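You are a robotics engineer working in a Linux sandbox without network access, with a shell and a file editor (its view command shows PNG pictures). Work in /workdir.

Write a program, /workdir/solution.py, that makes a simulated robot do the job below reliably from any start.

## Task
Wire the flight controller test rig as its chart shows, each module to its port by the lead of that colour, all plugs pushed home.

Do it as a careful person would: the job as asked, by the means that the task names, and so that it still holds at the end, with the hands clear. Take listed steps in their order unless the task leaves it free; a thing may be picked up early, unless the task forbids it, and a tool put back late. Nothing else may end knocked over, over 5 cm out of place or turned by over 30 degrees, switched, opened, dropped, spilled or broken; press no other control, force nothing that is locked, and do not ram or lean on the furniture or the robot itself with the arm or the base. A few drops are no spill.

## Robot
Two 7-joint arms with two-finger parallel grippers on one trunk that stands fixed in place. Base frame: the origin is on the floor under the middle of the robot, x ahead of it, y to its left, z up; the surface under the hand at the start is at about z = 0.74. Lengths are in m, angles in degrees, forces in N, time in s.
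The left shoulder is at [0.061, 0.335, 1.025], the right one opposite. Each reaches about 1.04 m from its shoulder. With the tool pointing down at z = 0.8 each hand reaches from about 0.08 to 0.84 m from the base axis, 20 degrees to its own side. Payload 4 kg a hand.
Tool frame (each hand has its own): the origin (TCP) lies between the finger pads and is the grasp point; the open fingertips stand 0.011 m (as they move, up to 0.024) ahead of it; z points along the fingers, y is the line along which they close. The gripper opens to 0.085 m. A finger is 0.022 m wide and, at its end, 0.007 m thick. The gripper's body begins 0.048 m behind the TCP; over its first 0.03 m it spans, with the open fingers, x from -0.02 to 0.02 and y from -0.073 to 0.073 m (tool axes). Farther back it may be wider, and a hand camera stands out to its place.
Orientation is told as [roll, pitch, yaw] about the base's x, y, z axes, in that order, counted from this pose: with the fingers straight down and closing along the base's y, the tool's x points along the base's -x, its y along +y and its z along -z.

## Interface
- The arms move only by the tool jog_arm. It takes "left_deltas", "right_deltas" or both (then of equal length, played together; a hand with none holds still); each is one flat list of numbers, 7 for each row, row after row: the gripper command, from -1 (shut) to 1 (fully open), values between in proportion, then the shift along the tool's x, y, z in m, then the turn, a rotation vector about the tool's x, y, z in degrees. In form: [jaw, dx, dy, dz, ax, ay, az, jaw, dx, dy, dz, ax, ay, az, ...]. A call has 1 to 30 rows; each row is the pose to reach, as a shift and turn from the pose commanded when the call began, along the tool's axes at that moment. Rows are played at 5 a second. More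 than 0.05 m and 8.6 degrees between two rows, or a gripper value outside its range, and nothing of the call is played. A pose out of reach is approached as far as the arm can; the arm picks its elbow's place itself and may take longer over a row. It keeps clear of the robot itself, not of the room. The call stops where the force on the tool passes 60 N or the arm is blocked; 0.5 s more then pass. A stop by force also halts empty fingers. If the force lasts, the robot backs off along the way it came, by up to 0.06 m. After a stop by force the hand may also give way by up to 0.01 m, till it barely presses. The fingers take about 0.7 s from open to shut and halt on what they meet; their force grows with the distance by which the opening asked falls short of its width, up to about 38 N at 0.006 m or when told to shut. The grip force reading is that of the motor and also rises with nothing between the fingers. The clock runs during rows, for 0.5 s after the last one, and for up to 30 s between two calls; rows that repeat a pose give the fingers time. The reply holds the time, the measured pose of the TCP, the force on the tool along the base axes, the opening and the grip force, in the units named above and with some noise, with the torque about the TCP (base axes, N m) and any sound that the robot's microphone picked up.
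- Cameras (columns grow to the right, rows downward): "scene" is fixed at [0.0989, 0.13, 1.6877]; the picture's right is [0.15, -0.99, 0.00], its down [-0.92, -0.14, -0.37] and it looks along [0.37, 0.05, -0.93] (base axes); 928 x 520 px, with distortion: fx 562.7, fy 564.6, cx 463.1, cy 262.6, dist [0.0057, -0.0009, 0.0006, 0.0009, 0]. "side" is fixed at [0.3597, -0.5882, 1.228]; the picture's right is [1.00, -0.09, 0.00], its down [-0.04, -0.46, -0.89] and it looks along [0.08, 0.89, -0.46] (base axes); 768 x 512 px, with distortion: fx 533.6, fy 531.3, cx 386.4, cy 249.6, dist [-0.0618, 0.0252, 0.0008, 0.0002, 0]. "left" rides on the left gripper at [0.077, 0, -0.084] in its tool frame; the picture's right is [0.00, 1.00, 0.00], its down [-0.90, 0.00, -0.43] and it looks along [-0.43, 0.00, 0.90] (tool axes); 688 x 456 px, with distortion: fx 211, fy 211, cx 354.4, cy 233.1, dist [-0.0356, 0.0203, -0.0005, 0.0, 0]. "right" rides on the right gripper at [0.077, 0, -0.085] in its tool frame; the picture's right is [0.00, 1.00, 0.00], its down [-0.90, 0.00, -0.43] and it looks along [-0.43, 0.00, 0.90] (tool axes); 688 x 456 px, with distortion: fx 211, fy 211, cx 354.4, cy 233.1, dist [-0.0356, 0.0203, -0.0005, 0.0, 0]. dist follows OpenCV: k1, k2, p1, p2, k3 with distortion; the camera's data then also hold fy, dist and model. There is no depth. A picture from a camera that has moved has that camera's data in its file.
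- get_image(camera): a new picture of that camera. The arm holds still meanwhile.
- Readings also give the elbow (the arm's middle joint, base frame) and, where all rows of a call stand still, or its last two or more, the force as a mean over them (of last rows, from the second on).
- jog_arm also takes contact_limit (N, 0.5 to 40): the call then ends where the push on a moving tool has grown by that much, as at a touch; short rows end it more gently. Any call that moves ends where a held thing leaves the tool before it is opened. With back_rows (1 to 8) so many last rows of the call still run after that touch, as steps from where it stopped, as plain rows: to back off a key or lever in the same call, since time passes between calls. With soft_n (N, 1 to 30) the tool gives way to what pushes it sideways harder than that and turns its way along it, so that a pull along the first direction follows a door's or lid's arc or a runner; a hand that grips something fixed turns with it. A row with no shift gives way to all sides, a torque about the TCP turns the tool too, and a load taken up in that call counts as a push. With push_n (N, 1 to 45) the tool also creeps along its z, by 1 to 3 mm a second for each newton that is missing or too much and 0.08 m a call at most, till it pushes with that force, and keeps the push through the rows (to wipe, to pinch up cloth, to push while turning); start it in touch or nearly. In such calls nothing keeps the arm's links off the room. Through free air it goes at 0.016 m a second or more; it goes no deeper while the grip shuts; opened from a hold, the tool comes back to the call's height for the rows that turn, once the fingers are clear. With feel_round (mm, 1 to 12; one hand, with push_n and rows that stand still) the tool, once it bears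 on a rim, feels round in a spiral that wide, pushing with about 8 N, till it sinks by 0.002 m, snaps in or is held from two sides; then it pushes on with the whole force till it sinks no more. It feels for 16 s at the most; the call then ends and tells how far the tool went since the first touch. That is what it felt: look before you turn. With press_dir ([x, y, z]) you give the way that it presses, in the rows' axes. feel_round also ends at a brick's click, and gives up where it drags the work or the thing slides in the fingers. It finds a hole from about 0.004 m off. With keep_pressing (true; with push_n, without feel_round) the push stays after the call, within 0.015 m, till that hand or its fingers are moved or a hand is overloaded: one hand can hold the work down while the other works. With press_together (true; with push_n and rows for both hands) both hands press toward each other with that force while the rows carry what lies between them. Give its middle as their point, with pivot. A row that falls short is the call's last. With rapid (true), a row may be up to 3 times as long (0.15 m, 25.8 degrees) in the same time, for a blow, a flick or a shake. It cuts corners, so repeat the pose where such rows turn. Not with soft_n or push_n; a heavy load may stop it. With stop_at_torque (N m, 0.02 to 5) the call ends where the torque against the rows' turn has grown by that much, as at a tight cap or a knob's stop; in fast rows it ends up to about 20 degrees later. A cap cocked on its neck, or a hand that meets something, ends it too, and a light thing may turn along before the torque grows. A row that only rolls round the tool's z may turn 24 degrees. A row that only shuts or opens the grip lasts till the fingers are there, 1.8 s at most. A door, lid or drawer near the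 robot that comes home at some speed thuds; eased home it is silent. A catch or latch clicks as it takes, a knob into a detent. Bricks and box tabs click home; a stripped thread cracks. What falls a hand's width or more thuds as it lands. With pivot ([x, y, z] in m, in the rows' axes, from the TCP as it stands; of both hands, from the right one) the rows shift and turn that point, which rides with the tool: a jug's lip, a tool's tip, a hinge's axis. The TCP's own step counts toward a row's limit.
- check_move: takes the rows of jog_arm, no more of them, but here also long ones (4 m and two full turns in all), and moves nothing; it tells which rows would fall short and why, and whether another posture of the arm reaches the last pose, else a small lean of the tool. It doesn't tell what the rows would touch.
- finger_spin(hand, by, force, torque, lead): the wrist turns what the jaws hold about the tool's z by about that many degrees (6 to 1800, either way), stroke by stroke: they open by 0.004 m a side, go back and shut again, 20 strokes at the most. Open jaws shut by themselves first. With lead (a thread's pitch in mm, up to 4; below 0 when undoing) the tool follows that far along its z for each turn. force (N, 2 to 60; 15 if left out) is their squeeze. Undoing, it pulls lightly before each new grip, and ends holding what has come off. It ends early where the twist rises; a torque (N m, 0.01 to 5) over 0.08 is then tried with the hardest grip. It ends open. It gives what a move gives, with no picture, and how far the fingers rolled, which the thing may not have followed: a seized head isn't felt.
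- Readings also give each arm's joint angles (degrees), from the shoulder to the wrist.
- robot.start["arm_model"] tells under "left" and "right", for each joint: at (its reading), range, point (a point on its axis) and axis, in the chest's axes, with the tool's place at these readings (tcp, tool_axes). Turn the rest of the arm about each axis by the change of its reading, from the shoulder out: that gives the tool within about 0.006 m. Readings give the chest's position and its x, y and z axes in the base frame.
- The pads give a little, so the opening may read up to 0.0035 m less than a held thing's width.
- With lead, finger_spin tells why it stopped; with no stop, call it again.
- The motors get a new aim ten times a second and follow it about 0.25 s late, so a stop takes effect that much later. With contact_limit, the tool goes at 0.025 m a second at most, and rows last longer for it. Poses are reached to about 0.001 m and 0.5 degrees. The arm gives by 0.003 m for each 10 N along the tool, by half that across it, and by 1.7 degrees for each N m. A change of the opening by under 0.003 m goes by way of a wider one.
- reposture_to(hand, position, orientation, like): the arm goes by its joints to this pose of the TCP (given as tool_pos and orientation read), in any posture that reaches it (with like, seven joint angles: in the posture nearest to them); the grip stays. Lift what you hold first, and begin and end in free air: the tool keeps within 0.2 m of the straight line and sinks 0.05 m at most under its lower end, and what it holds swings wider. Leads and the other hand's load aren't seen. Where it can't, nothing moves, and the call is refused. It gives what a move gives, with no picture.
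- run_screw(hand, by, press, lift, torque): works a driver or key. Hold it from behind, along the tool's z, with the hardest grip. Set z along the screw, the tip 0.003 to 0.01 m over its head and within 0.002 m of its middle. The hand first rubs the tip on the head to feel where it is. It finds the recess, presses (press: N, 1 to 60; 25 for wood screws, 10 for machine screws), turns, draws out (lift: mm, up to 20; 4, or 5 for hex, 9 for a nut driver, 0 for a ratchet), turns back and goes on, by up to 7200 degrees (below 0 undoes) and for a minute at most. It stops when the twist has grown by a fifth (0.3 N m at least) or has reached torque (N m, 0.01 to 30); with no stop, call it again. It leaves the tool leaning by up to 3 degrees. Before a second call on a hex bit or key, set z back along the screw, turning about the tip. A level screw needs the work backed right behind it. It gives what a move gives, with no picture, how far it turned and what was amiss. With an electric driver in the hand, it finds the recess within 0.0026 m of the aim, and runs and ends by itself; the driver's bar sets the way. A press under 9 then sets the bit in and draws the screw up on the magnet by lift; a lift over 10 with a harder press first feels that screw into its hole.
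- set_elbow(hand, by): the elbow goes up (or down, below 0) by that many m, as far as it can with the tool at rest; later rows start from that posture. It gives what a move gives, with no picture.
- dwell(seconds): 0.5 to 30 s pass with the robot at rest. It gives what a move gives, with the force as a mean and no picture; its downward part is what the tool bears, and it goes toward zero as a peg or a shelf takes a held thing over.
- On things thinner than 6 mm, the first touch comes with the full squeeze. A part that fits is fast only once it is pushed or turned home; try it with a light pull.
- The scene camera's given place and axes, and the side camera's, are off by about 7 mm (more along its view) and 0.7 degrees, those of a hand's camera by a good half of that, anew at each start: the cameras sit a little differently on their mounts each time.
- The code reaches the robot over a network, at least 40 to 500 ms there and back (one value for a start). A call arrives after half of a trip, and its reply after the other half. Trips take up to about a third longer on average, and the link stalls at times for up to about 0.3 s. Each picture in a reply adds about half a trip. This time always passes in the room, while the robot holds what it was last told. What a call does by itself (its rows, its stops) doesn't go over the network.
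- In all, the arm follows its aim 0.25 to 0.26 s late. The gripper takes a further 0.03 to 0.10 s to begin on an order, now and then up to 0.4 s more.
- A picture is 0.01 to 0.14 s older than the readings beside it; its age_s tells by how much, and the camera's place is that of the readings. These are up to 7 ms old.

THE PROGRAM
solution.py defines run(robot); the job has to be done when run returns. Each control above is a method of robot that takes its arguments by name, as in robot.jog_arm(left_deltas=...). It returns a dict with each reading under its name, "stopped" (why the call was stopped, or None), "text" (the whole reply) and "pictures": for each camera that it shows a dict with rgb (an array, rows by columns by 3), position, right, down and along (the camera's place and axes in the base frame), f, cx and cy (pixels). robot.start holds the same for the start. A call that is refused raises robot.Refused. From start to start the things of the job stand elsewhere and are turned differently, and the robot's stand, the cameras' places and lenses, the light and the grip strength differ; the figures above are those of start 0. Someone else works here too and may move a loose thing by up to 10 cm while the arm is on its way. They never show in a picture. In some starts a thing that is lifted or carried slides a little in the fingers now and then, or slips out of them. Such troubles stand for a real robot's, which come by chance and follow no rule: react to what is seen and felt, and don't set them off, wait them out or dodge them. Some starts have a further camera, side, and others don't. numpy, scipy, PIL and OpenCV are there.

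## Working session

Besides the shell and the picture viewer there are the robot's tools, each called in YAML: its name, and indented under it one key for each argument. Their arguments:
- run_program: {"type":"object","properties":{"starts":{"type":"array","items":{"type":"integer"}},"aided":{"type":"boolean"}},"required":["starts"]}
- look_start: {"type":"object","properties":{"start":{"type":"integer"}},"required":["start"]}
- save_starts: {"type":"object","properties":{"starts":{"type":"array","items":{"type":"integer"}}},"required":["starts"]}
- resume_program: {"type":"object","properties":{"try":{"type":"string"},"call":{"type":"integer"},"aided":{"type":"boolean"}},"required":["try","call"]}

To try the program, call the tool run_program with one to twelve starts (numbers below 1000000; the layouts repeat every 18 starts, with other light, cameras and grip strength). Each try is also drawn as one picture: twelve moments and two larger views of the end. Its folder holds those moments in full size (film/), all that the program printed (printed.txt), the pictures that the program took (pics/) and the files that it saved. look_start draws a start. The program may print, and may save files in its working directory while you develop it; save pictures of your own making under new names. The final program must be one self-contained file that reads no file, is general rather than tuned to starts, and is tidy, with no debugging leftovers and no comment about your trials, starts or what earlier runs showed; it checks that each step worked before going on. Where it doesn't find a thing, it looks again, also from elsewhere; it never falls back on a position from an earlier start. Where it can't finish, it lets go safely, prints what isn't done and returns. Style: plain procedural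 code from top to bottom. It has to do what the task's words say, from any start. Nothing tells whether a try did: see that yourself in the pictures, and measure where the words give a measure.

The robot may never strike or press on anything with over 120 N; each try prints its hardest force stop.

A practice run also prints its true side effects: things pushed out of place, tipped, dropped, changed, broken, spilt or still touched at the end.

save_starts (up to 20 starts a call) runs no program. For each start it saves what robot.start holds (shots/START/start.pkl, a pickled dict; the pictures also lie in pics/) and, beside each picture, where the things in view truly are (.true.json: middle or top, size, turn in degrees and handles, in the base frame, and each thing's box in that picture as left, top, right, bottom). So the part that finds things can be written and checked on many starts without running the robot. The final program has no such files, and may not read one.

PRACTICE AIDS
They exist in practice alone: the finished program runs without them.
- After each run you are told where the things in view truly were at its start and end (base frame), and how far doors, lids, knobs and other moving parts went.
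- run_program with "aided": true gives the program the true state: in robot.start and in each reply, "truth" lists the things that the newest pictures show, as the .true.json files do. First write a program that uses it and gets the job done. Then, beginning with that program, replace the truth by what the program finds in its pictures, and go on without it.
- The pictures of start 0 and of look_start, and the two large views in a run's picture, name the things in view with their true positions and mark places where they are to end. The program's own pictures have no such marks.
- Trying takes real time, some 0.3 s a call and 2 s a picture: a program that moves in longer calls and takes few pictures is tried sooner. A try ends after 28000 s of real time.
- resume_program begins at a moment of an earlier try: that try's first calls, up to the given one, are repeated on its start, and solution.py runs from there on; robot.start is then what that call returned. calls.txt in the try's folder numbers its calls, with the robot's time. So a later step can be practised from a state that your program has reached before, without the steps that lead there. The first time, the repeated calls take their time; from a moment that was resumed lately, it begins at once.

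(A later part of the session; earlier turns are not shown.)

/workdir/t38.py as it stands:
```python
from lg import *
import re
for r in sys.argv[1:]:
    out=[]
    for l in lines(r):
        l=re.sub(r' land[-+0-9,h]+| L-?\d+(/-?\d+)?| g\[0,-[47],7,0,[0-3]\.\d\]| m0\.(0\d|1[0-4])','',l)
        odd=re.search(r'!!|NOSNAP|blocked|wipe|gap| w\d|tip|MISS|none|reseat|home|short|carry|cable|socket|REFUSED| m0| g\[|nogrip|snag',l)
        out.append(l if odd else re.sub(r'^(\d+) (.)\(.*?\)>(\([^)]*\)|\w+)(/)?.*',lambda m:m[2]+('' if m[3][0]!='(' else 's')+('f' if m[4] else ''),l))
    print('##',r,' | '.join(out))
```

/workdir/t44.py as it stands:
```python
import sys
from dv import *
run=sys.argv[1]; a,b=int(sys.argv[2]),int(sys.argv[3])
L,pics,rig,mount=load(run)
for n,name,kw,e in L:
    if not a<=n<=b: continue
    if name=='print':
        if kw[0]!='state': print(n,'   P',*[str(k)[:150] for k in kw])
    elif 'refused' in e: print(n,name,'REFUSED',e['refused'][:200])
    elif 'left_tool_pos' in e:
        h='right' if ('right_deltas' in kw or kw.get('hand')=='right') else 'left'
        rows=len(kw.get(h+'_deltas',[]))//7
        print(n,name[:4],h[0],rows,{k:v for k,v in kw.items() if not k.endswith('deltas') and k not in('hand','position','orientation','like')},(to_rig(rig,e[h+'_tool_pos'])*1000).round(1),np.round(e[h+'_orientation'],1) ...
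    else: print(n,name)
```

run_program:
  starts: [74,77,82,86,88,75,89,72,76,80,81,83]
  aided: false

```text
start 74: the program ran to its end; ended at 826 s after 455 calls; force stops 0; side effects: none; picture: runs/021_start74/film.png
truly, at the start (base frame, m): green lead middle [0.411, 0.146, 0.742]; green plug middle [0.496, 0.211, 0.746], turned -63.0 degrees; green plug middle [0.511, 0.172, 0.746], turned -65.0 degrees; yellow lead middle [0.347, 0.032, 0.743]; yellow plug middle [0.455, 0.036, 0.746], turned -99.0 degrees; yellow plug middle [0.449, -0.006, 0.747], turned -99.0 degrees; white lead middle [0.439, 0.426, 0.742]; white plug middle [0.541, 0.464, 0.746], turned -81.0 degrees; white plug middle [0.548, 0.423, 0.746], turned -81.0 degrees; blue lead middle [0.443, -0.004, 0.742]; blue plug middle [0.547, 0.008, 0.746], turned -95.0 degrees; blue plug middle [0.544, -0.033, 0.746], turned -95.0 degrees; orange lead middle [0.366, 0.295, 0.742]; orange plug middle [0.468, 0.321, 0.746], turned -87.0 degrees; orange plug middle [0.471, 0.279, 0.746], turned -87.0 degrees; red lead middle [0.399, 0.071, 0.744]
truly, at the end (base frame, m): green lead middle [0.5, 0.288, 0.757]; green plug middle [0.583, 0.4, 0.776], turned -89.0 degrees; green plug middle [0.583, 0.174, 0.776], turned -90.0 degrees; yellow lead middle [0.484, 0.303, 0.757]; yellow plug middle [0.586, 0.35, 0.776], turned -90.0 degrees; yellow plug middle [0.586, 0.25, 0.776], turned -90.0 degrees; white lead middle [0.494, 0.199, 0.757]; white plug middle [0.586, 0.3, 0.776], turned -90.0 degrees; white plug middle [0.586, 0.098, 0.776], turned -90.0 degrees; blue lead middle [0.529, 0.126, 0.771]; blue plug middle [0.582, 0.213, 0.775], turned 88.0 degrees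; blue plug middle [0.583, 0.01, 0.776], turned -90.0 degrees; orange lead middle [0.484, 0.007, 0.757]; orange plug middle [0.584, 0.06, 0.775], turned -90.0 degrees; orange plug middle [0.584, -0.04, 0.776], turned -90.0 degrees; red lead middle [0.501, 0.023, 0.756]
[455] END 12 16
real time 1268

start 77: the program ran to its end; ended at 867 s after 400 calls; force stops 0; side effects: none; picture: runs/021_start77/film.png
truly, at the start (base frame, m): green lead middle [0.44, 0.318, 0.742]; green plug middle [0.545, 0.316, 0.746], turned -103.0 degrees; green plug middle [0.536, 0.275, 0.746], turned -103.0 degrees; yellow lead middle [0.43, 0.123, 0.743]; yellow plug middle [0.538, 0.117, 0.746], turned -104.0 degrees; yellow plug middle [0.529, 0.079, 0.746], turned -104.0 degrees; white lead middle [0.42, 0.495, 0.742]; white plug middle [0.508, 0.559, 0.746], turned -66.0 degrees; white plug middle [0.525, 0.52, 0.746], turned -66.0 degrees; blue lead middle [0.342, 0.027, 0.742]; blue plug middle [0.446, 0.042, 0.746], turned -94.0 degrees; blue plug middle [0.443, 0.0, 0.746], turned -94.0 degrees; orange lead middle [0.365, 0.341, 0.743]; orange plug middle [0.471, 0.346, 0.746], turned -98.0 degrees; orange plug middle [0.465, 0.304, 0.746], turned -99.0 degrees; red lead middle [0.436, 0.177, 0.743]
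truly, at the end (base frame, m): green lead middle [0.5, 0.388, 0.757]; green plug middle [0.583, 0.5, 0.776], turned -90.0 degrees; green plug middle [0.583, 0.274, 0.776], turned -90.0 degrees; yellow lead middle [0.485, 0.393, 0.757]; yellow plug middle [0.586, 0.45, 0.776], turned -90.0 degrees; yellow plug middle [0.586, 0.35, 0.776], turned -90.0 degrees; white lead middle [0.495, 0.3, 0.758]; white plug middle [0.586, 0.4, 0.776], turned -90.0 degrees; white plug middle [0.586, 0.198, 0.776], turned -90.0 degrees; blue lead middle [0.494, 0.211, 0.761]; blue plug middle [0.583, 0.312, 0.776], turned -90.0 degrees; blue plug middle [0.583, 0.11, 0.776], turned -90.0 degrees; orange lead middle [0.483, 0.11, 0.758]; orange plug middle [0.584, 0.16, 0.776], turned -90.0 degrees; orange plug middle [0.584, 0.06, 0.776], turned -90.0 degrees; red lead middle [0.501, 0.13, 0.759]
[400] END 12 16
real time 1305

start 82: the program ran to its end; ended at 702 s after 411 calls; force stops 0; side effects: none; picture: runs/021_start82/film.png
truly, at the start (base frame, m): green lead middle [0.33, 0.249, 0.744]; green plug middle [0.429, 0.237, 0.746], turned -113.0 degrees; green plug middle [0.425, 0.194, 0.746], turned -109.0 degrees; yellow lead middle [0.284, 0.031, 0.742]; yellow plug middle [0.387, 0.049, 0.746], turned -92.0 degrees; yellow plug middle [0.395, 0.009, 0.746], turned -93.0 degrees; white lead middle [0.315, 0.42, 0.742]; white plug middle [0.423, 0.431, 0.746], turned -95.0 degrees; white plug middle [0.42, 0.389, 0.746], turned -95.0 degrees; blue lead middle [0.31, -0.121, 0.742]; blue plug middle [0.384, -0.046, 0.746], turned -56.0 degrees; blue plug middle [0.407, -0.081, 0.746], turned -56.0 degrees; orange lead middle [0.264,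 0.308, 0.743]; orange plug middle [0.371, 0.324, 0.746], turned -92.0 degrees; orange plug middle [0.364, 0.28, 0.746], turned -91.0 degrees; red lead middle [0.25, 0.111, 0.742]
truly, at the end (base frame, m): green lead middle [0.4, 0.287, 0.758]; green plug middle [0.483, 0.4, 0.776], turned -90.0 degrees; green plug middle [0.483, 0.174, 0.776], turned -91.0 degrees; yellow lead middle [0.383, 0.303, 0.762]; yellow plug middle [0.486, 0.35, 0.776], turned -178.0 degrees; yellow plug middle [0.486, 0.25, 0.776], turned -90.0 degrees; white lead middle [0.395, 0.2, 0.758]; white plug middle [0.486, 0.3, 0.776], turned -90.0 degrees; white plug middle [0.486, 0.098, 0.776], turned -90.0 degrees; blue lead middle [0.394, 0.112, 0.759]; blue plug middle [0.483, 0.212, 0.776], turned -90.0 degrees; blue plug middle [0.483, 0.01, 0.776], turned -90.0 degrees; orange lead middle [0.385, 0.02, 0.756]; orange plug middle [0.484, 0.06, 0.776], turned -90.0 degrees; orange plug middle [0.484, -0.04, 0.776], turned -90.0 degrees; red lead middle [0.401, 0.023, 0.757]
[411] END 12 18
real time 1355

start 86: the program ran to its end; ended at 855 s after 401 calls; force stops 0; side effects: none; picture: runs/021_start86/film.png
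truly, at the start (base frame, m): green lead middle [0.336, 0.34, 0.743]; green plug middle [0.437, 0.309, 0.746], turned -119.0 degrees; green plug middle [0.416, 0.272, 0.746], turned -117.0 degrees; yellow lead middle [0.336, 0.128, 0.742]; yellow plug middle [0.444, 0.139, 0.746], turned -95.0 degrees; yellow plug middle [0.44, 0.097, 0.746], turned -95.0 degrees; white lead middle [0.286, 0.459, 0.742]; white plug middle [0.384, 0.507, 0.746], turned -75.0 degrees; white plug middle [0.395, 0.466, 0.746], turned -75.0 degrees; blue lead middle [0.261, -0.055, 0.742]; blue plug middle [0.327, 0.027, 0.746], turned -50.0 degrees; blue plug middle [0.353, -0.005, 0.746], turned -50.0 degrees; orange lead middle [0.297, 0.328, 0.744]; orange plug middle [0.373, 0.402, 0.747], turned -57.0 degrees; orange plug middle [0.397, 0.366, 0.747], turned -57.0 degrees; red lead middle [0.356, 0.216, 0.742]
truly, at the end (base frame, m): green lead middle [0.407, 0.385, 0.767]; green plug middle [0.482, 0.274, 0.776], turned 88.0 degrees; green plug middle [0.482, 0.5, 0.776], turned 91.0 degrees; yellow lead middle [0.383, 0.396, 0.762]; yellow plug middle [0.486, 0.45, 0.776], turned -90.0 degrees; yellow plug middle [0.486, 0.35, 0.776], turned -90.0 degrees; white lead middle [0.395, 0.298, 0.758]; white plug middle [0.486, 0.4, 0.776], turned -90.0 degrees; white plug middle [0.486, 0.198, 0.776], turned -90.0 degrees; blue lead middle [0.394, 0.212, 0.76]; blue plug middle [0.482, 0.312, 0.776], turned -90.0 degrees; blue plug middle [0.483, 0.11, 0.776], turned -91.0 degrees; orange lead middle [0.386, 0.099, 0.757]; orange plug middle [0.484, 0.16, 0.776], turned -90.0 degrees; orange plug middle [0.484, 0.06, 0.776], turned -90.0 degrees; red lead middle [0.401, 0.122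, 0.758]
[401] END 12 16
real time 1618

start 88: the program ran to its end; ended at 604 s after 345 calls; force stops 0; side effects: none; picture: runs/021_start88/film.png
truly, at the start (base frame, m): green lead middle [0.421, 0.306, 0.742]; green plug middle [0.526, 0.314, 0.746], turned -97.0 degrees; green plug middle [0.52, 0.272, 0.746], turned -97.0 degrees; yellow lead middle [0.367, 0.11, 0.742]; yellow plug middle [0.473, 0.134, 0.746], turned -88.0 degrees; yellow plug middle [0.474, 0.092, 0.746], turned -88.0 degrees; white lead middle [0.455, 0.552, 0.742]; white plug middle [0.564, 0.551, 0.746], turned -102.0 degrees; white plug middle [0.555, 0.51, 0.746], turned -102.0 degrees; blue lead middle [0.368, 0.006, 0.742]; blue plug middle [0.472, 0.02, 0.746], turned -94.0 degrees; blue plug middle [0.469, -0.022, 0.746], turned -94.0 degrees; orange lead middle [0.427, 0.416, 0.742]; orange plug middle [0.53, 0.441, 0.746], turned -88.0 degrees; orange plug middle [0.532, 0.399, 0.746], turned -88.0 degrees; red lead middle [0.456, 0.165, 0.742]
truly, at the end (base frame, m): green lead middle [0.5, 0.388, 0.757]; green plug middle [0.583, 0.5, 0.776], turned -90.0 degrees; green plug middle [0.583, 0.274, 0.776], turned -90.0 degrees; yellow lead middle [0.485, 0.392, 0.757]; yellow plug middle [0.586, 0.45, 0.776], turned -90.0 degrees; yellow plug middle [0.586, 0.35, 0.776], turned -90.0 degrees; white lead middle [0.494, 0.298, 0.758]; white plug middle [0.586, 0.4, 0.776], turned -90.0 degrees; white plug middle [0.586, 0.198, 0.776], turned -90.0 degrees; blue lead middle [0.493, 0.212, 0.762]; blue plug middle [0.583, 0.312, 0.776], turned -90.0 degrees; blue plug middle [0.583, 0.11, 0.776], turned -90.0 degrees; orange lead middle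 [0.484, 0.109, 0.757]; orange plug middle [0.584, 0.16, 0.775], turned -90.0 degrees; orange plug middle [0.584, 0.06, 0.776], turned -90.0 degrees; red lead middle [0.509, 0.132, 0.758]
[345] END 12 15
real time 937

start 75: the program ran to its end; ended at 669 s after 357 calls; force stops 0; side effects: none; picture: runs/021_start75/film.png
truly, at the start (base frame, m): green lead middle [0.361, 0.344, 0.743]; green plug middle [0.461, 0.314, 0.746], turned -116.0 degrees; green plug middle [0.441, 0.277, 0.746], turned -116.0 degrees; yellow lead middle [0.342, 0.091, 0.742]; yellow plug middle [0.436, 0.139, 0.746], turned -67.0 degrees; yellow plug middle [0.452, 0.1, 0.746], turned -67.0 degrees; white lead middle [0.271, 0.451, 0.742]; white plug middle [0.37, 0.498, 0.746], turned -76.0 degrees; white plug middle [0.38, 0.457, 0.746], turned -76.0 degrees; blue lead middle [0.258, 0.014, 0.741]; blue plug middle [0.35, 0.065, 0.746], turned -73.0 degrees; blue plug middle [0.362, 0.024, 0.746], turned -73.0 degrees; orange lead middle [0.333, 0.375, 0.743]; orange plug middle [0.435, 0.404, 0.746], turned -86.0 degrees; orange plug middle [0.438, 0.365, 0.747], turned -84.0 degrees; red lead middle [0.398, 0.169, 0.742]
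truly, at the end (base frame, m): green lead middle [0.45, 0.387, 0.757]; green plug middle [0.533, 0.5, 0.776], turned -90.0 degrees; green plug middle [0.533, 0.274, 0.776], turned -91.0 degrees; yellow lead middle [0.434, 0.396, 0.76]; yellow plug middle [0.536, 0.45, 0.776], turned 9.0 degrees; yellow plug middle [0.536, 0.35, 0.776], turned -90.0 degrees; white lead middle [0.445, 0.299, 0.758]; white plug middle [0.536, 0.4, 0.776], turned -90.0 degrees; white plug middle [0.536, 0.198, 0.776], turned -90.0 degrees; blue lead middle [0.444, 0.212, 0.759]; blue plug middle [0.533, 0.312, 0.776], turned -89.0 degrees; blue plug middle [0.533, 0.11, 0.776], turned -90.0 degrees; orange lead middle [0.434, 0.116, 0.757]; orange plug middle [0.534, 0.16, 0.775], turned -90.0 degrees; orange plug middle [0.534, 0.06, 0.776], turned -90.0 degrees; red lead middle [0.451, 0.127, 0.758]
[357] END 12 15
real time 959

start 89: the program ran to its end; ended at 882 s after 485 calls; force stops 0; side effects: none; picture: runs/021_start89/film.png
truly, at the start (base frame, m): green lead middle [0.261, 0.212, 0.744]; green plug middle [0.37, 0.216, 0.747], turned -99.0 degrees; green plug middle [0.353, 0.167, 0.747], turned -99.0 degrees; yellow lead middle [0.259, 0.056, 0.742]; yellow plug middle [0.365, 0.033, 0.746], turned -113.0 degrees; yellow plug middle [0.348, -0.006, 0.746], turned -113.0 degrees; white lead middle [0.343, 0.376, 0.742]; white plug middle [0.436, 0.433, 0.746], turned -70.0 degrees; white plug middle [0.451, 0.393, 0.746], turned -70.0 degrees; blue lead middle [0.322, -0.076, 0.742]; blue plug middle [0.425, -0.099, 0.746], turned -114.0 degrees; blue plug middle [0.408, -0.137, 0.746], turned -114.0 degrees; orange lead middle [0.297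, 0.228, 0.743]; orange plug middle [0.375, 0.3, 0.746], turned -60.0 degrees; orange plug middle [0.397, 0.263, 0.746], turned -58.0 degrees; red lead middle [0.356, 0.074, 0.743]
truly, at the end (base frame, m): green lead middle [0.421, 0.287, 0.762]; green plug middle [0.483, 0.4, 0.776], turned 90.0 degrees; green plug middle [0.483, 0.174, 0.776], turned 90.0 degrees; yellow lead middle [0.385, 0.289, 0.759]; yellow plug middle [0.486, 0.35, 0.776], turned -50.0 degrees; yellow plug middle [0.486, 0.25, 0.776], turned -90.0 degrees; white lead middle [0.395, 0.199, 0.758]; white plug middle [0.486, 0.3, 0.776], turned -90.0 degrees; white plug middle [0.486, 0.098, 0.776], turned -90.0 degrees; blue lead middle [0.394, 0.112, 0.76]; blue plug middle [0.483, 0.212, 0.776], turned -90.0 degrees; blue plug middle [0.482, 0.01, 0.776], turned -92.0 degrees; orange lead middle [0.385, 0.016, 0.756]; orange plug middle [0.484, 0.06, 0.776], turned -90.0 degrees; orange plug middle [0.484, -0.04, 0.776], turned -90.0 degrees; red lead middle [0.401, 0.026, 0.758]
[485] END 12 22
real time 1660

start 72: the program ran to its end; ended at 634 s after 363 calls; force stops 0; side effects: none; picture: runs/021_start72/film.png
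truly, at the start (base frame, m): green lead middle [0.319, 0.224, 0.742]; green plug middle [0.424, 0.238, 0.746], turned -94.0 degrees; green plug middle [0.421, 0.196, 0.746], turned -94.0 degrees; yellow lead middle [0.318, 0.0, 0.743]; yellow plug middle [0.404, 0.055, 0.746], turned -73.0 degrees; yellow plug middle [0.429, 0.022, 0.747], turned -72.0 degrees; white lead middle [0.372, 0.393, 0.742]; white plug middle [0.459, 0.457, 0.746], turned -65.0 degrees; white plug middle [0.477, 0.419, 0.746], turned -65.0 degrees; blue lead middle [0.337, -0.135, 0.742]; blue plug middle [0.416, -0.066, 0.746], turned -60.0 degrees; blue plug middle [0.437, -0.102, 0.746], turned -60.0 degrees; orange lead middle [0.311, 0.323, 0.742]; orange plug middle [0.418, 0.325, 0.746], turned -100.0 degrees; orange plug middle [0.41, 0.284, 0.746], turned -100.0 degrees; red lead middle [0.405, 0.012, 0.742]
truly, at the end (base frame, m): green lead middle [0.45, 0.287, 0.758]; green plug middle [0.533, 0.4, 0.776], turned -90.0 degrees; green plug middle [0.533, 0.174, 0.776], turned -90.0 degrees; yellow lead middle [0.433, 0.301, 0.758]; yellow plug middle [0.536, 0.35, 0.776], turned -90.0 degrees; yellow plug middle [0.536, 0.25, 0.776], turned -90.0 degrees; white lead middle [0.444, 0.197, 0.758]; white plug middle [0.536, 0.3, 0.776], turned -90.0 degrees; white plug middle [0.536, 0.098, 0.776], turned -90.0 degrees; blue lead middle [0.444, 0.11, 0.761]; blue plug middle [0.533, 0.212, 0.776], turned -90.0 degrees; blue plug middle [0.533, 0.01, 0.776], turned -90.0 degrees; orange lead middle [0.434, 0.009, 0.757]; orange plug middle [0.534, 0.06, 0.776], turned -90.0 degrees; orange plug middle [0.534, -0.04, 0.776], turned -90.0 degrees; red lead middle [0.451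, 0.024, 0.756]
[363] END 12 16
real time 1240

start 76: the program ran to its end; ended at 827 s after 432 calls; force stops 0; side effects: none; picture: runs/021_start76/film.png
truly, at the start (base frame, m): green lead middle [0.352, 0.201, 0.744]; green plug middle [0.459, 0.232, 0.746], turned -84.0 degrees; green plug middle [0.449, 0.19, 0.747], turned -78.0 degrees; yellow lead middle [0.313, 0.039, 0.742]; yellow plug middle [0.421, 0.037, 0.746], turned -102.0 degrees; yellow plug middle [0.412, -0.004, 0.746], turned -102.0 degrees; white lead middle [0.375, 0.391, 0.742]; white plug middle [0.483, 0.395, 0.746], turned -99.0 degrees; white plug middle [0.477, 0.354, 0.746], turned -99.0 degrees; blue lead middle [0.408, -0.05, 0.742]; blue plug middle [0.513, -0.046, 0.746], turned -100.0 degrees; blue plug middle [0.506, -0.088, 0.746], turned -100.0 degrees; orange lead middle [0.308, 0.305, 0.742]; orange plug middle [0.414, 0.312, 0.746], turned -98.0 degrees; orange plug middle [0.408, 0.27, 0.746], turned -98.0 degrees; red lead middle [0.392, 0.158, 0.742]
truly, at the end (base frame, m): green lead middle [0.45, 0.287, 0.757]; green plug middle [0.533, 0.4, 0.776], turned -90.0 degrees; green plug middle [0.533, 0.174, 0.776], turned -90.0 degrees; yellow lead middle [0.435, 0.291, 0.757]; yellow plug middle [0.536, 0.35, 0.776], turned -90.0 degrees; yellow plug middle [0.536, 0.25, 0.776], turned -90.0 degrees; white lead middle [0.445, 0.2, 0.757]; white plug middle [0.536, 0.3, 0.776], turned -90.0 degrees; white plug middle [0.536, 0.098, 0.776], turned -90.0 degrees; blue lead middle [0.444, 0.11, 0.761]; blue plug middle [0.533, 0.212, 0.776], turned -90.0 degrees; blue plug middle [0.533, 0.01, 0.776], turned -90.0 degrees; orange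 lead middle [0.434, 0.005, 0.759]; orange plug middle [0.534, 0.06, 0.776], turned -90.0 degrees; orange plug middle [0.534, -0.04, 0.776], turned -90.0 degrees; red lead middle [0.451, 0.03, 0.759]
[432] END 12 19
real time 1283

start 80: the program ran to its end; ended at 654 s after 390 calls; force stops 0; side effects: none; picture: runs/021_start80/film.png
truly, at the start (base frame, m): green lead middle [0.425, 0.229, 0.743]; green plug middle [0.53, 0.238, 0.746], turned -97.0 degrees; green plug middle [0.525, 0.197, 0.746], turned -97.0 degrees; yellow lead middle [0.439, 0.051, 0.742]; yellow plug middle [0.544, 0.023, 0.746], turned -116.0 degrees; yellow plug middle [0.526, -0.014, 0.746], turned -116.0 degrees; white lead middle [0.438, 0.427, 0.742]; white plug middle [0.545, 0.447, 0.746], turned -90.0 degrees; white plug middle [0.545, 0.405, 0.746], turned -90.0 degrees; blue lead middle [0.483, -0.042, 0.742]; blue plug middle [0.586, -0.063, 0.746], turned -113.0 degrees; blue plug middle [0.57, -0.102, 0.746], turned -113.0 degrees; orange lead middle [0.457, 0.294, 0.742]; orange plug middle [0.56, 0.322, 0.746], turned -86.0 degrees; orange plug middle [0.562, 0.28, 0.746], turned -86.0 degrees; red lead middle [0.499, 0.201, 0.742]
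truly, at the end (base frame, m): green lead middle [0.55, 0.288, 0.756]; green plug middle [0.633, 0.4, 0.776], turned -90.0 degrees; green plug middle [0.633, 0.174, 0.776], turned -91.0 degrees; yellow lead middle [0.533, 0.301, 0.758]; yellow plug middle [0.636, 0.35, 0.776], turned -90.0 degrees; yellow plug middle [0.636, 0.25, 0.776], turned -90.0 degrees; white lead middle [0.545, 0.198, 0.756]; white plug middle [0.636, 0.3, 0.776], turned -90.0 degrees; white plug middle [0.636, 0.098, 0.776], turned -90.0 degrees; blue lead middle [0.544, 0.11, 0.759]; blue plug middle [0.633, 0.212, 0.776], turned -90.0 degrees; blue plug middle [0.633, 0.01, 0.776], turned -90.0 degrees; orange lead middle [0.534, 0.006, 0.757]; orange plug middle [0.634, 0.06, 0.776], turned -90.0 degrees; orange plug middle [0.634, -0.04, 0.776], turned -90.0 degrees; red lead middle [0.551, 0.026, 0.756]
[390] END 12 17
real time 1079

start 81: the program ran to its end; ended at 610 s after 364 calls; force stops 0; side effects: none; picture: runs/021_start81/film.png
truly, at the start (base frame, m): green lead middle [0.357, 0.233, 0.742]; green plug middle [0.46, 0.216, 0.746], turned -111.0 degrees; green plug middle [0.445, 0.177, 0.746], turned -111.0 degrees; yellow lead middle [0.395, 0.052, 0.742]; yellow plug middle [0.503, 0.045, 0.746], turned -105.0 degrees; yellow plug middle [0.492, 0.005, 0.746], turned -105.0 degrees; white lead middle [0.332, 0.365, 0.743]; white plug middle [0.42, 0.434, 0.746], turned -60.0 degrees; white plug middle [0.432, 0.397, 0.747], turned -60.0 degrees; blue lead middle [0.349, -0.119, 0.742]; blue plug middle [0.451, -0.095, 0.746], turned -88.0 degrees; blue plug middle [0.452, -0.137, 0.746], turned -88.0 degrees; orange lead middle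 [0.387, 0.33, 0.743]; orange plug middle [0.493, 0.322, 0.746], turned -104.0 degrees; orange plug middle [0.481, 0.282, 0.746], turned -106.0 degrees; red lead middle [0.324, 0.124, 0.742]
truly, at the end (base frame, m): green lead middle [0.45, 0.287, 0.757]; green plug middle [0.533, 0.4, 0.776], turned -89.0 degrees; green plug middle [0.533, 0.174, 0.776], turned -91.0 degrees; yellow lead middle [0.434, 0.294, 0.757]; yellow plug middle [0.536, 0.35, 0.776], turned -90.0 degrees; yellow plug middle [0.536, 0.25, 0.776], turned -90.0 degrees; white lead middle [0.445, 0.2, 0.758]; white plug middle [0.536, 0.3, 0.776], turned -90.0 degrees; white plug middle [0.536, 0.098, 0.776], turned -90.0 degrees; blue lead middle [0.444, 0.11, 0.761]; blue plug middle [0.532, 0.212, 0.777], turned -90.0 degrees; blue plug middle [0.533, 0.01, 0.776], turned -91.0 degrees; orange lead middle [0.434, 0.007, 0.758]; orange plug middle [0.534, 0.06, 0.776], turned -90.0 degrees; orange plug middle [0.534, -0.04, 0.776], turned -90.0 degrees; red lead middle [0.451, 0.022, 0.757]
[364] END 12 16
real time 941

start 83: the program ran to its end; ended at 994 s after 483 calls; force stops 0; side effects: none; picture: runs/021_start83/film.png
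truly, at the start (base frame, m): green lead middle [0.471, 0.176, 0.742]; green plug middle [0.571, 0.207, 0.746], turned -84.0 degrees; green plug middle [0.575, 0.165, 0.746], turned -84.0 degrees; yellow lead middle [0.443, 0.003, 0.742]; yellow plug middle [0.544, 0.043, 0.746], turned -79.0 degrees; yellow plug middle [0.552, 0.002, 0.746], turned -79.0 degrees; white lead middle [0.359, 0.399, 0.741]; white plug middle [0.468, 0.396, 0.746], turned -103.0 degrees; white plug middle [0.458, 0.355, 0.746], turned -103.0 degrees; blue lead middle [0.501, -0.065, 0.742]; blue plug middle [0.606, -0.076, 0.746], turned -107.0 degrees; blue plug middle [0.593, -0.116, 0.746], turned -107.0 degrees; orange lead middle [0.499, 0.349, 0.742]; orange plug middle [0.605, 0.337, 0.746], turned -108.0 degrees; orange plug middle [0.592, 0.297, 0.746], turned -108.0 degrees; red lead middle [0.421, 0.092, 0.742]
truly, at the end (base frame, m): green lead middle [0.55, 0.289, 0.757]; green plug middle [0.633, 0.4, 0.776], turned -90.0 degrees; green plug middle [0.632, 0.175, 0.776], turned -92.0 degrees; yellow lead middle [0.534, 0.293, 0.757]; yellow plug middle [0.636, 0.35, 0.776], turned -90.0 degrees; yellow plug middle [0.636, 0.25, 0.776], turned -90.0 degrees; white lead middle [0.545, 0.2, 0.757]; white plug middle [0.636, 0.3, 0.776], turned -90.0 degrees; white plug middle [0.636, 0.098, 0.776], turned -90.0 degrees; blue lead middle [0.548, 0.106, 0.763]; blue plug middle [0.633, 0.01, 0.776], turned 90.0 degrees; blue plug middle [0.633, 0.212, 0.776], turned 90.0 degrees; orange lead middle [0.535, 0.017, 0.756]; orange plug middle [0.634, 0.06, 0.776], turned -90.0 degrees; orange plug middle [0.634, -0.04, 0.776], turned -90.0 degrees; red lead middle [0.551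, 0.023, 0.757]
[483] END 12 19
real time 1411
```

```bash
cd /workdir; R=$(for s in 74 77 82 86 88 75 89 72 76 80 81 83; do echo 021_start$s; done); python3 t38.py $R; cat t39.py; python3 t39.py $R
```

```text
## 021_start74 23 B(53,-188,-5)>(85,-350,-36) c11 g[0,-14,7,0,1.9] | Bs | 64 MISS b1 Y(145,-121,11)>(165,-230,-19) g[0,-14,7,0,1.5] | R | 106 MISS b1 R(102,-43,59)>D | 127 MISS b1 O(128,124,3)>MOTORS/(125,-30) c9 | 158 MISS b1 O(146,-28,61)>F | 180 MISS b1 W(52,267,9)>(235,140,-80) c13 w14.8 | G | 218 MISS b1 G(78,32,-58)>C | Wf | W | Yf | 319 MISS b1 Y(99,2,-57)>A | 340 MISS b1 B(103,-351,-40)>VIDEO/(115,40) c13 w12.8 nose 0.0139 [-0.2, -0.4, 4.1] rolled 90 0.0141 [0.5, 1.0, -0.2] | 395 B(148,46,12)>B !!403:5 (left hand): the held thing left the tool; the comman w12.8 nose 0.0156 [-0.2, -1.0, 2.9] rolled 90 0.014 [-1.1, 2.7, 0.1] gap5.6 | 455  END 12 16
## 021_start77 Ys | Ys | Rf | 86 MISS b1 R(105,-223,-80)>POWER w12.8 | 108 MISS b1 snag:y1 O(133,49,-8)>MOTORS/(145,0) c11 | 136 MISS b0 snag:y1 O(154,-30,83)>F | 156 MISS b1 snag:y1 W(75,264,24)>(225,-40,-66) | 175 MISS b1 snag:y1 G(52,60,-13)>COMPASS | 195 MISS b1 snag:y1 G(61,35,-53)>C | 216 MISS b1 snag:y1 W(131,247,45)>CAMERA | 237 MISS b1 snag:y1 W(218,-36,-96)>E | 257 MISS b1 snag:y1 Y(167,-305,-103)>A/(145,230) gap11.9 NOSNAP gap5.0 NOSNAP | 300 Y(77,181,70)>A gap2.6 NOSNAP gap-4.4 | Y | B | 370 B(154,-198,-77)>VIDEO home:A=0.03 | 400  END 12 16
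## 021_start82 Bs | 43 B(122,-198,-4)>(175,-260,39) g[0,-14,7,0,1.5] | Ys | Ys | R | R | Of | 177 O-socket(14,-95,0)>F/(95,-280) !!184:pop | O | Ws | G | G | W | W | 316 Y(222,-234,-21)>RECEIVER w12.8 | Y | B | B | 411  END 12 18
## 021_start86 Ys | Ys | R | R | Of | O | Ws | 171 G(146,66,49)>COMPASS/(75,0) c15 w13.0 nose 0.0146 [-0.6, -0.8, 0.2] rolled 90 0.0144 [-0.3, 0.2, 0.3] | 220 G(86,62,-55)>C gap6.9 NOSNAP | W | 264 W(98,22,38)>CAMERA gap4.2 NOSNAP | Y | 311 Y(203,-23,-100)>A w14.8 | Bs | B | 369 B(88,20,39)>B home:COMPASS=0.0302 | 401  END 12 16
## 021_start88 23 Y(126,-163,1)>(185,-350,-46) c10 g[0,-14,7,0,1.5] | 41 Y(127,-121,1)>(205,-300,29) g[0,-14,7,0,2.6] | 59 R(60,-108,5)>D w13.6 | R | Of | 119 MISS b1 O(167,-59,83)>F w13.6 | 139 W(44,256,-10)>(235,150,-88) c15 w14.8 | G | G | Wf | W | Yf | Y | B | B | 345  END 12 15
## 021_start75 Ys | Ys | R | R | Of | O | 159 G(75,58,-38)>(175,90,69) c17 g[0,13,7,0,1.5] w12.5 | G | G | W | W | Yf | 287 Y(182,187,117)>RECEIVER w12.8 | B | B | 357  END 12 15
## 021_start89 Bs | Bs | Ys | Ys | R | R | Of | O | Ws | Ws | 236 G(115,25,-94)>C/(95,220) c24 g[0,-4,7,0,12.0] blocked [-0.0001 -0.0009  0.0097] | 246 G(89,25,-67)>(85,70,-27) c26 g[0,13,7,0,1.5] | G | G | W | W | 350 Y(236,-231,38)>RECEIVER/(85,20) REFUSED352 it found no way there; nothing moved REFUSED reposture_to it found no way there; nothing moved !!355:REACH[109.4, 89.9, 112.3, 102.1, 100.3, -106.7, -44.3] blocked [-0.0007 -0.0003  0.0547] | Yf | 392 Y(186,192,114)>RECEIVER w12.5 gap-2.7 | Bs | B | B | 485  END 12 22
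## 021_start72 Ys | Ys | R | R | Of | O | 149 W(74,263,25)>(205,150,-61) c10 w15.1 | G | G | Wf | W | Y | Y | Bs | B | B | 363  END 12 16
## 021_start76 Ys | Ys | 61 B(41,-243,-10)>(85,-310,-39) c9 g[0,-14,7,0,1.5] | 80 B(34,-202,-12)>(125,-260,46) g[0,-14,7,0,1.5] | Rf | 129 R(157,-179,-98)>POWER w12.8 gap-2.3 | Of | O | Ws | Ws | G | G | W | W | Yf | Y | 362 B(95,-275,8)>(125,-40,45) c11 w12.6 | B | B | 432  END 12 19
## 021_start80 Bs | Bs | Ys | 76 Y(130,-169,-3)>(235,-50,-5) g[0,-14,7,0,1.8] | Rf | R | Of | O | Gf | G | Wf | W | Y | Y | Bs | B | B | 390  END 12 17
## 021_start81 23 Y(58,-150,-16)>(215,-270,-77) c12 g[0,-14,7,0,1.6] | 40 Y(48,-111,-8)>(235,-220,27) g[0,-14,7,0,1.5] wipe3.4 | R | R | Of | O | Ws | G | G | W | W | Yf | Y | 295 B(96,-250,1)>(85,10,43) c9 g[0,-14,7,0,1.5] | B | B | 364  END 12 16
## 021_start83 Ys | Ys | Bs | 80 B(42,-231,-22)>(225,-280,81) c10 fell short None [80.0, 67.8, 70.9, 54.6, 125.6, -91.3, -110.3] | R | R | Of | O | Ws | 212 G(77,51,5)>COMPASS gap2.4 | G | W | W | 295 Y(186,-306,39)>A/(145,230) !!308:thud | Y | 348 B(60,-338,-10)>B w12.7 nose 0.0139 [0.5, 0.0, 1.7] rolled 90 0.0137 [1.8, 0.5, 0.5] | 398 B-socket(14,57,0)>B/(95,-140) !!405:pop | 422 B-socket(14,57,0)>B/(95,-140) !!429:pop | B | 483  END 12 19
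from dv import *
ims=[]
for run in sys.argv[1:]:
    L,pics,rig,mount=load(run); p=pics[-1]; step=0.0013
    g=plane_grid(from_rig(rig,[-0.10,0,0.03]),[0,-1,0],[-1,0,0],0.30,0.13,step); v=make_view(p,mount)
    im=np.ascontiguousarray(sample(v['rgb'],project(v,g))); cv2.putText(im,run[9:],(5,im.shape[0]-8),0,0.55,(255,255,0),2); ims.append(im)
save('m.png',tile(ims,3))
```

View /workdir/tmp/m.png

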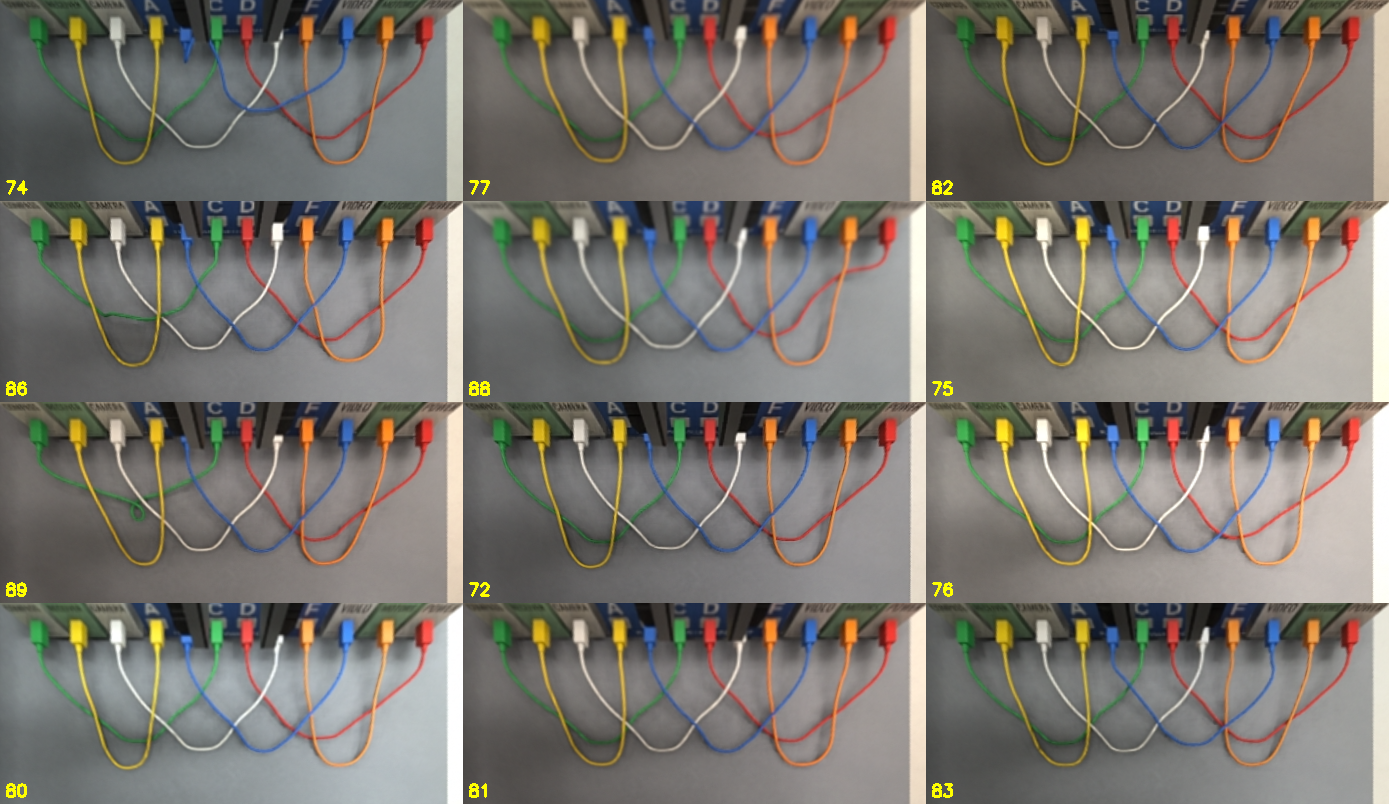

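```bash
cd /workdir; python3 t44.py 021_start74 395 447 | cut -c1-260; echo; python3 t44.py 021_start83 295 314 | cut -c1-260; echo; python3 t44.py 021_start89 349 362 | cut -c1-330
```

```text
395 get_image
395    P T tangles [] {'white': 1, 'orange': 1, 'green': 1, 'yellow': 1, 'red': 1}
395    P move {'colour': 'blue', 'grip': {'kind': 'plug', 'target': array([-0.1477,  0.0457, 11.7873,  0.0205]), 'turn': 0, 'along': -0.0035, 'tilt': 7, 'lean': 0, 
396 jog_ l 8 {} [-154.    44.3  125.8] [-0.1 -7.  11.6] w 0.0241 F [-0.8, -0.2, -0.9] None []
397 jog_ l 4 {} [-153.5   44.9   83.2] [-0.1 -7.  12.1] w 0.0241 F [0.2, -0.7, 0.4] None []
398 get_image
398    P hover [-0.1469  0.0459 13.5536  0.0456] {'kind': 'plug', 'target': array([-0.1469,  0.0459, 13.5536,  0.0456]), 'turn': 0, 'along': -0.0035, 'tilt': 7, 'lean': 0, 'cost': 3.03}
399 jog_ l 3 {} [-153.5   45.5   64.4] [ 0.3 -7.  13.5] w 0.0241 F [0.3, 0.0, 0.0] None []
400 jog_ l 8 {'contact_limit': 10} [-151.6   43.9   34.9] [ 0.2 -7.  13.5] w 0.0241 F [0.2, -0.7, 0.2] None []
401 jog_ l 2 {} [-154.3   45.5   33.2] [-0.3 -7.  13.6] w 0.0241 F [0.0, 1.2, 0.3] None []
402 jog_ l 1 {} [-154.2   45.5   33.2] [-0.3 -7.  13.6] w 0.0131 F [-0.1, -0.7, 0.2] None []
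403 jog_ l 5 {} [-154.5   43.9   29.9] [-0.3 -7.  13.6] w 0.0128 F [-0.7, 0.1, 0.3] stopped in row 5 (left hand): the held thing left the tool; the commanded pose is now the measured one []
404 jog_ l 2 {} [-152.6   43.4   30. ] [ 0.1 -7.1 13.5] w 0.0128 F [0.3, -0.7, 1.1] None []
404    P T wiped [ 0.6 -1.   0.6] [0.3, -0.7, 1.1] 0.0128 2.9
405 jog_ l 1 {} [-152.6   43.2   29.9] [ 0.  -7.2 13.5] w 0.0128 F [0.2, 0.2, 2.1] None []
405    P width 0.0128
406 jog_ l 18 {} [-119.    56.5  172.3] [ -0.2  -6.9 -89.6] w 0.0134 F [-1.5, 0.0, -0.9] None []
407 repo l 0 {} [-118.7   56.5  171.9] [ -0.3  -7.  -89.5] w 0.0134 F [-0.3, -1.9, 0.0] None []
408 repo r 0 {} [-223.9 -351.7  235.1] [ -90.     0.7 -179.1] w 0.0361 F [0.4, 0.7, 0.1] None []
409 jog_ l 2 {} [-120.7   55.5  173.6] [  0.2  -7.  -90. ] w 0.0134 F [0.7, -1.0, 0.1] None []
410 jog_ l 2 {} [-119.5   56.8  173.4] [  0.2  -7.  -90. ] w 0.0134 F [0.0, 0.4, -0.5] None []
411 jog_ l 2 {} [-120.3   55.8  173.2] [ -0.4  -7.  -89.9] w 0.0134 F [0.3, -1.1, -0.4] None []
412 jog_ r 1 {} [-223.7 -351.7  235.1] [ -89.9    0.3 -179. ] w 0.0361 F [-0.4, -0.1, -0.1] None []
413 jog_ r 14 {} [-120.4  -84.3  149.6] [ -90.3    0.3 -179.6] w 0.0361 F [-0.2, -0.2, -0.3] None []
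414 jog_ r 6 {} [-120.    -8.7  152.8] [-89.8  -0.1 179.7] w 0.0361 F [0.6, 0.4, -0.4] None []
415 jog_ r 3 {} [-119.    -8.8  149. ] [ -89.8   -0.1 -179.8] w 0.0361 F [1.0, 0.1, -0.4] None []
416 jog_ r 3 {} [-120.1   -8.2  149.2] [ -90.3   -0.2 -179.8] w 0.0361 F [-0.6, 0.1, 0.0] None []
417 jog_ r 9 {'contact_limit': 6} [-119.2   17.8  149.8] [-89.8   0.3 179.8] w 0.0361 F [0.7, 0.1, -0.6] None []
418 jog_ r 3 {'contact_limit': 6} [-120.3   16.3  150.7] [ -90.2    0.  -179.9] w 0.0361 F [-1.0, -0.8, 0.3] None []
419 jog_ r 1 {} [-120.3   15.9  151.9] [ -90.4    0.  -179.9] w 0.0156 F [-0.2, -1.0, 2.9] None []
419    P nose 0.0156 [-0.2, -1.0, 2.9]
420 jog_ l 1 {} [-120.4   55.7  173.4] [ -0.3  -7.  -89.9] w 0.0362 F [0.1, -0.6, 0.9] None []
421 jog_ l 2 {} [-119.4   59.9  173.6] [  0.2  -7.  -90. ] w 0.0362 F [0.0, 0.3, 0.6] None []
422 jog_ l 2 {} [-120.4   60.4  172.4] [ -0.3  -7.  -90. ] w 0.0362 F [0.4, -0.4, 0.5] None []
423 jog_ l 2 {} [-119.6   58.9  172.7] [  0.2  -7.  -90. ] w 0.0362 F [-1.4, -0.5, 0.1] None []
424 jog_ r 14 {} [-120.5   15.5  148.7] [139.1 -89.8 -49.3] w 0.0148 F [0.5, -0.9, 0.9] None []
425 jog_ r 3 {} [-120.2   15.6  151.7] [ 15.5 -89.7  74.8] w 0.0148 F [0.7, 1.1, -0.6] None []
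426 jog_ r 3 {} [-119.5   17.2  150. ] [-118.4  -89.6 -151.4] w 0.0148 F [-0.4, 0.1, -0.2] None []
427 get_image
428 jog_ l 1 {} [-119.9   60.1  172.6] [  0.2  -6.8 -90. ] w 0.014 F [-1.1, 2.7, 0.1] None []
428    P rolled 90 0.014 [-1.1, 2.7, 0.1]
429 jog_ r 1 {} [-118.6   17.8  150.3] [-116.3  -89.6 -153.6] w 0.0359 F [2.0, 0.1, 0.0] None []
430 jog_ r 6 {} [-119.9  -64.4  150.3] [100.  -89.8  -9.8] w 0.0359 F [0.6, 0.4, -0.1] None []
431 jog_ r 15 {} [-227.4 -350.8  234.9] [ -89.9    0.4 -179.2] w 0.0359 F [-0.9, -0.4, 0.7] None []
432 jog_ r 3 {} [-222.5 -351.3  234.8] [ -89.9    0.3 -179.2] w 0.0359 F [0.6, 0.8, 0.9] None []
433 repo r 0 {} [-176.  -652.2  350.7] [   0.2    0.1 -135.1] w 0.0359 F [0.4, -1.1, -0.5] None []
434 jog_ l 14 {} [-70.   56.4 127.7] [-0.2 -6.9  0.2] w 0.0145 F [0.6, 0.0, 0.2] None []
435 repo l 0 {} [-70.3  56.1 127.9] [-0.1 -6.8  0.7] w 0.0145 F [-0.5, 0.7, 0.7] None []
436 jog_ l 5 {} [-70.7  55.9  69.8] [ 0.1 -7.   0. ] w 0.0138 F [0.1, 0.3, 1.3] None []
437 jog_ l 5 {} [-35.5  55.9  59.8] [ 0.1 -7.   0. ] w 0.0136 F [-0.3, 0.7, 0.4] None []
438 jog_ l 2 {} [-35.7  57.6  60.5] [-0.5 -7.1  0. ] w 0.0136 F [-1.1, -0.7, -0.4] None []
439 jog_ l 2 {} [-35.8  58.6  58.7] [ 0.1 -7.   0.3] w 0.0136 F [-0.1, -0.6, -0.4] None []
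440 jog_ l 2 {} [-35.8  56.4  59.6] [ 0.1 -7.  -0.3] w 0.0136 F [0.2, 0.2, 1.3] None []
441 jog_ l 12 {'contact_limit': 18} [-29.3  56.7  58.8] [ 0.  -6.1 -0.2] w 0.014 F [-1.8, 0.4, -0.3] stopped in row 8 (left hand): the force on the tool changed by as much as was asked; the commanded pose now lies on the row's line, as far along as the tool go
441    P push B 0.014 0.0056 ['heard: snap']
442 jog_ l 1 {} [-28.8  58.   60.4] [ 0.  -7.1 -0.2] w 0.0244 F [1.0, -0.3, -0.6] None []
443 jog_ l 10 {} [ -0.  192.9 139.8] [-0.1  0.2  0.1] w 0.0244 F [0.0, 0.1, -0.2] None []
444 get_image
444    P home COMPASS 0.0292
444    P home RECEIVER 0.0283
444    P home CAMERA 0.0279
445 jog_ l 8 {} [ -0.5  55.1 140.6] [ 0.1 -0.3  0.1] w 0.0244 F [-0.4, -0.6, 0.3] None []
446 get_image
446    P home C 0.0282
446    P home A 0.0294
446    P home B 0.0287
447 jog_ l 7 {} [  2.5 -53.7 137.6] [ 0.2  0.2 -0.3] w 0.0244 F [-0.2, 0.4, -0.3] None []

295 get_image
295    P T tangles [] {'red': 1, 'white': 1, 'orange': 1, 'green': 1}
295    P move {'colour': 'yellow', 'grip': {'kind': 'plug', 'target': array([-0.1864, -0.3056, 38.7553,  0.032 ]), 'turn': 0, 'along': -0.0035, 'tilt': 7, 'lean': 0
296 jog_ l 16 {} [-191.4 -312.2  121.7] [ 0.2 -7.2 38.8] w 0.0241 F [-1.0, 0.3, -0.2] None []
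297 repo l 0 {} [-191.3 -311.9  121.9] [ 0.3 -7.  38.9] w 0.0241 F [0.1, 0.5, -0.5] None []
298 jog_ l 4 {} [-190.8 -308.6   84. ] [-0.1 -7.3 38.5] w 0.0241 F [-0.9, -0.5, 0.6] None []
299 get_image
299    P hover [-0.1866 -0.3067 37.9352  0.021 ] {'kind': 'plug', 'target': array([-0.1866, -0.3067, 37.9352,  0.021 ]), 'turn': 0, 'along': -0.0035, 'tilt': 7, 'lean': 0, 'cost': 0.03}
300 jog_ l 3 {} [-191.5 -310.4   64.9] [ 0.1 -6.8 38. ] w 0.0241 F [-0.3, 0.3, -0.2] None []
301 jog_ l 8 {'contact_limit': 10} [-192.3 -311.9   32.4] [ 0.  -7.3 38. ] w 0.0241 F [-0.4, 0.5, 0.0] None []
302 jog_ l 2 {} [-190.5 -310.8   32.9] [ 0.1 -6.8 38. ] w 0.0241 F [0.4, -0.1, -0.6] None []
303 jog_ l 1 {} [-190.5 -311.    33.1] [ 0.1 -6.8 38. ] w 0.014 F [-0.4, -1.0, -0.3] None []
304 jog_ l 5 {} [-191.1 -311.    32.8] [-0.2 -7.  38.1] w 0.014 F [-0.8, 1.4, 7.8] None []
305 jog_ l 2 {} [-191.2 -311.5   31.1] [-0.5 -7.2 37.7] w 0.014 F [1.3, 2.0, 9.5] None []
305    P T wiped [ 0.4 -0.9  1.8] [1.3, 2.0, 9.5] 0.014 6.7
306 jog_ l 1 {} [-191.3 -311.7   30.8] [-0.3 -7.3 37.7] w 0.014 F [0.3, 0.3, 8.6] None []
306    P width 0.014
306    P laying -58 -21
307 jog_ l 16 {} [-166.6 -289.4  144.6] [ -0.1  -6.5 -21.2] w 0.014 F [0.7, -0.2, -0.6] None []
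308 jog_ l 17 {} [-168.7 -290.5  444. ] [-12.7 -29.2 -17.6] w 0.014 F [-0.5, -0.4, 0.5] None ['heard: thud']
309 jog_ l 13 {} [-157.  -166.1  444.4] [ -2.4 -14.6 -21. ] w 0.014 F [-0.1, -0.3, -0.6] None []
310 repo l 0 {} [-156.9 -165.7  444.2] [ -2.4 -14.6 -21. ] w 0.014 F [0.3, -1.2, -0.5] None []
311 jog_ l 13 {} [-151.   -41.2  445.5] [  0.2  -7.  -21.5] w 0.014 F [0.6, -0.1, 0.3] None []
312 jog_ l 13 {} [-145.    82.5  442.9] [  0.   -7.1 -21.4] w 0.014 F [-0.1, 1.3, -0.2] None []
313 repo l 0 {} [-145.3   82.4  442.7] [  0.1  -7.2 -21.5] w 0.014 F [-0.5, -0.2, -0.2] None []
314 jog_ l 13 {} [-136.9  207.6  445.1] [ -0.1  -7.  -21.4] w 0.014 F [1.2, -1.1, 0.5] None []

349 jog_ l 13 {} [-137.6    1.   244.2] [ 0.   0.3 -0.2] w 0.0239 F [0.1, -0.5, -0.5] None []
350 get_image
350    P T tangles [] {'orange': 1, 'white': 1, 'green': 1, 'red': 1}
350    P move {'colour': 'yellow', 'grip': {'kind': 'plug', 'target': array([-0.236 , -0.2305, 38.2619,  0.0234]), 'turn': 0, 'along': -0.0035, 'tilt': 7, 'lean': 0
351 jog_ l 14 {} [-238.9 -235.6  126.7] [ 0.1 -7.  38.2] w 0.0239 F [0.5, 0.3, 0.1] None []
352 reposture_to REFUSED it found no way there; nothing moved
352    P REFUSED reposture_to it found no way there; nothing moved
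353 jog_ l 4 {} [-238.6 -233.1   83.9] [ 0.  -6.9 38.2] w 0.0239 F [0.6, -0.3, -0.1] None []
354 get_image
354    P hover [-0.2361 -0.2304 39.4815  0.0246] {'kind': 'plug', 'target': array([-0.2361, -0.2304, 39.4815,  0.0246]), 'turn': 0, 'along': -0.0035, 'tilt': 7, 'lean': 0, 'cost': 0.03}
355 jog_ l 3 {} [-241.8 -234.9   84.1] [ 0.  -7.1 39.7] w 0.0239 F [-0.2, -0.2, 0.4] None []
355    P blocked [-0.0007 -0.0003  0.0547]
356 jog_ l 1 {} [-241.9 -234.9   84.2] [ 0.  -7.1 39.7] w 0.0239 F [0.3, 0.0, -0.4] None []
357 jog_ l 15 {} [-135.2   -1.1  245.4] [-0.2 -0.1 -0.2] w 0.0239 F [1.0, 0.0, 0.1] None []
358 repo l 0 {} [-135.3   -1.2  245.9] [-0.4  0.  -0.3] w 0.0239 F [0.7, -0.6, 0.1] None []
359 get_image
359    P T tangles [] {'orange': 1, 'white': 1, 'green': 1, 'red': 1}
359    P move {'colour': 'yellow', 'grip': {'kind': 'plug', 'target': array([-0.2089, -0.2945, 28.635 ,  0.0324]), 'turn': 0, 'along': -0.0035, 'tilt': 7, 'lean': 0
360 jog_ l 16 {} [-215.2 -299.3  122.6] [ 0.1 -7.3 28.5] w 0.0239 F [0.5, -0.2, 0.4] None []
361 repo l 0 {} [-214.9 -299.6  123.1] [ 0.1 -7.4 28.6] w 0.0239 F [-0.1, 0.3, -0.1] None []
362 jog_ l 4 {} [-215.  -295.6   82.9] [-0.2 -7.  28.7] w 0.0239 F [-0.3, 0.0, 0.4] None []
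```

```bash
cd /workdir; cat t35.py; python3 t35.py 021_start83 250 460
```

```text
from dv import *
# usage: t35.py run [from to] : overview of surveys without marks
run=sys.argv[1]; L,pics,rig,mount=load(run)
a,b=(int(sys.argv[2]),int(sys.argv[3])) if len(sys.argv)>3 else (0,9999)
st={n:kw for n,name,kw,e in L if name=='print' and kw[0]=='state'}
ps=[p for p in pics if p['n'] in st and a<=p['n']<=b]
step=0.0018
ims=[]
for p in ps:
    g=plane_grid(from_rig(rig,[-0.135,-0.025,0.0065]),[0,-1,0],[-1,0,0],0.365,0.165,step); v=make_view(p,mount)
    im=np.ascontiguousarray(sample(v['rgb'],project(v,g))); cv2.putText(im,str(p['n']),(5,im.shape[0]-8),0,0.55,(255,255,0),2); ims.append(im)
save(sys.argv[4] if len(sys.argv)>4 else 'm.png',tile(ims,4))
```

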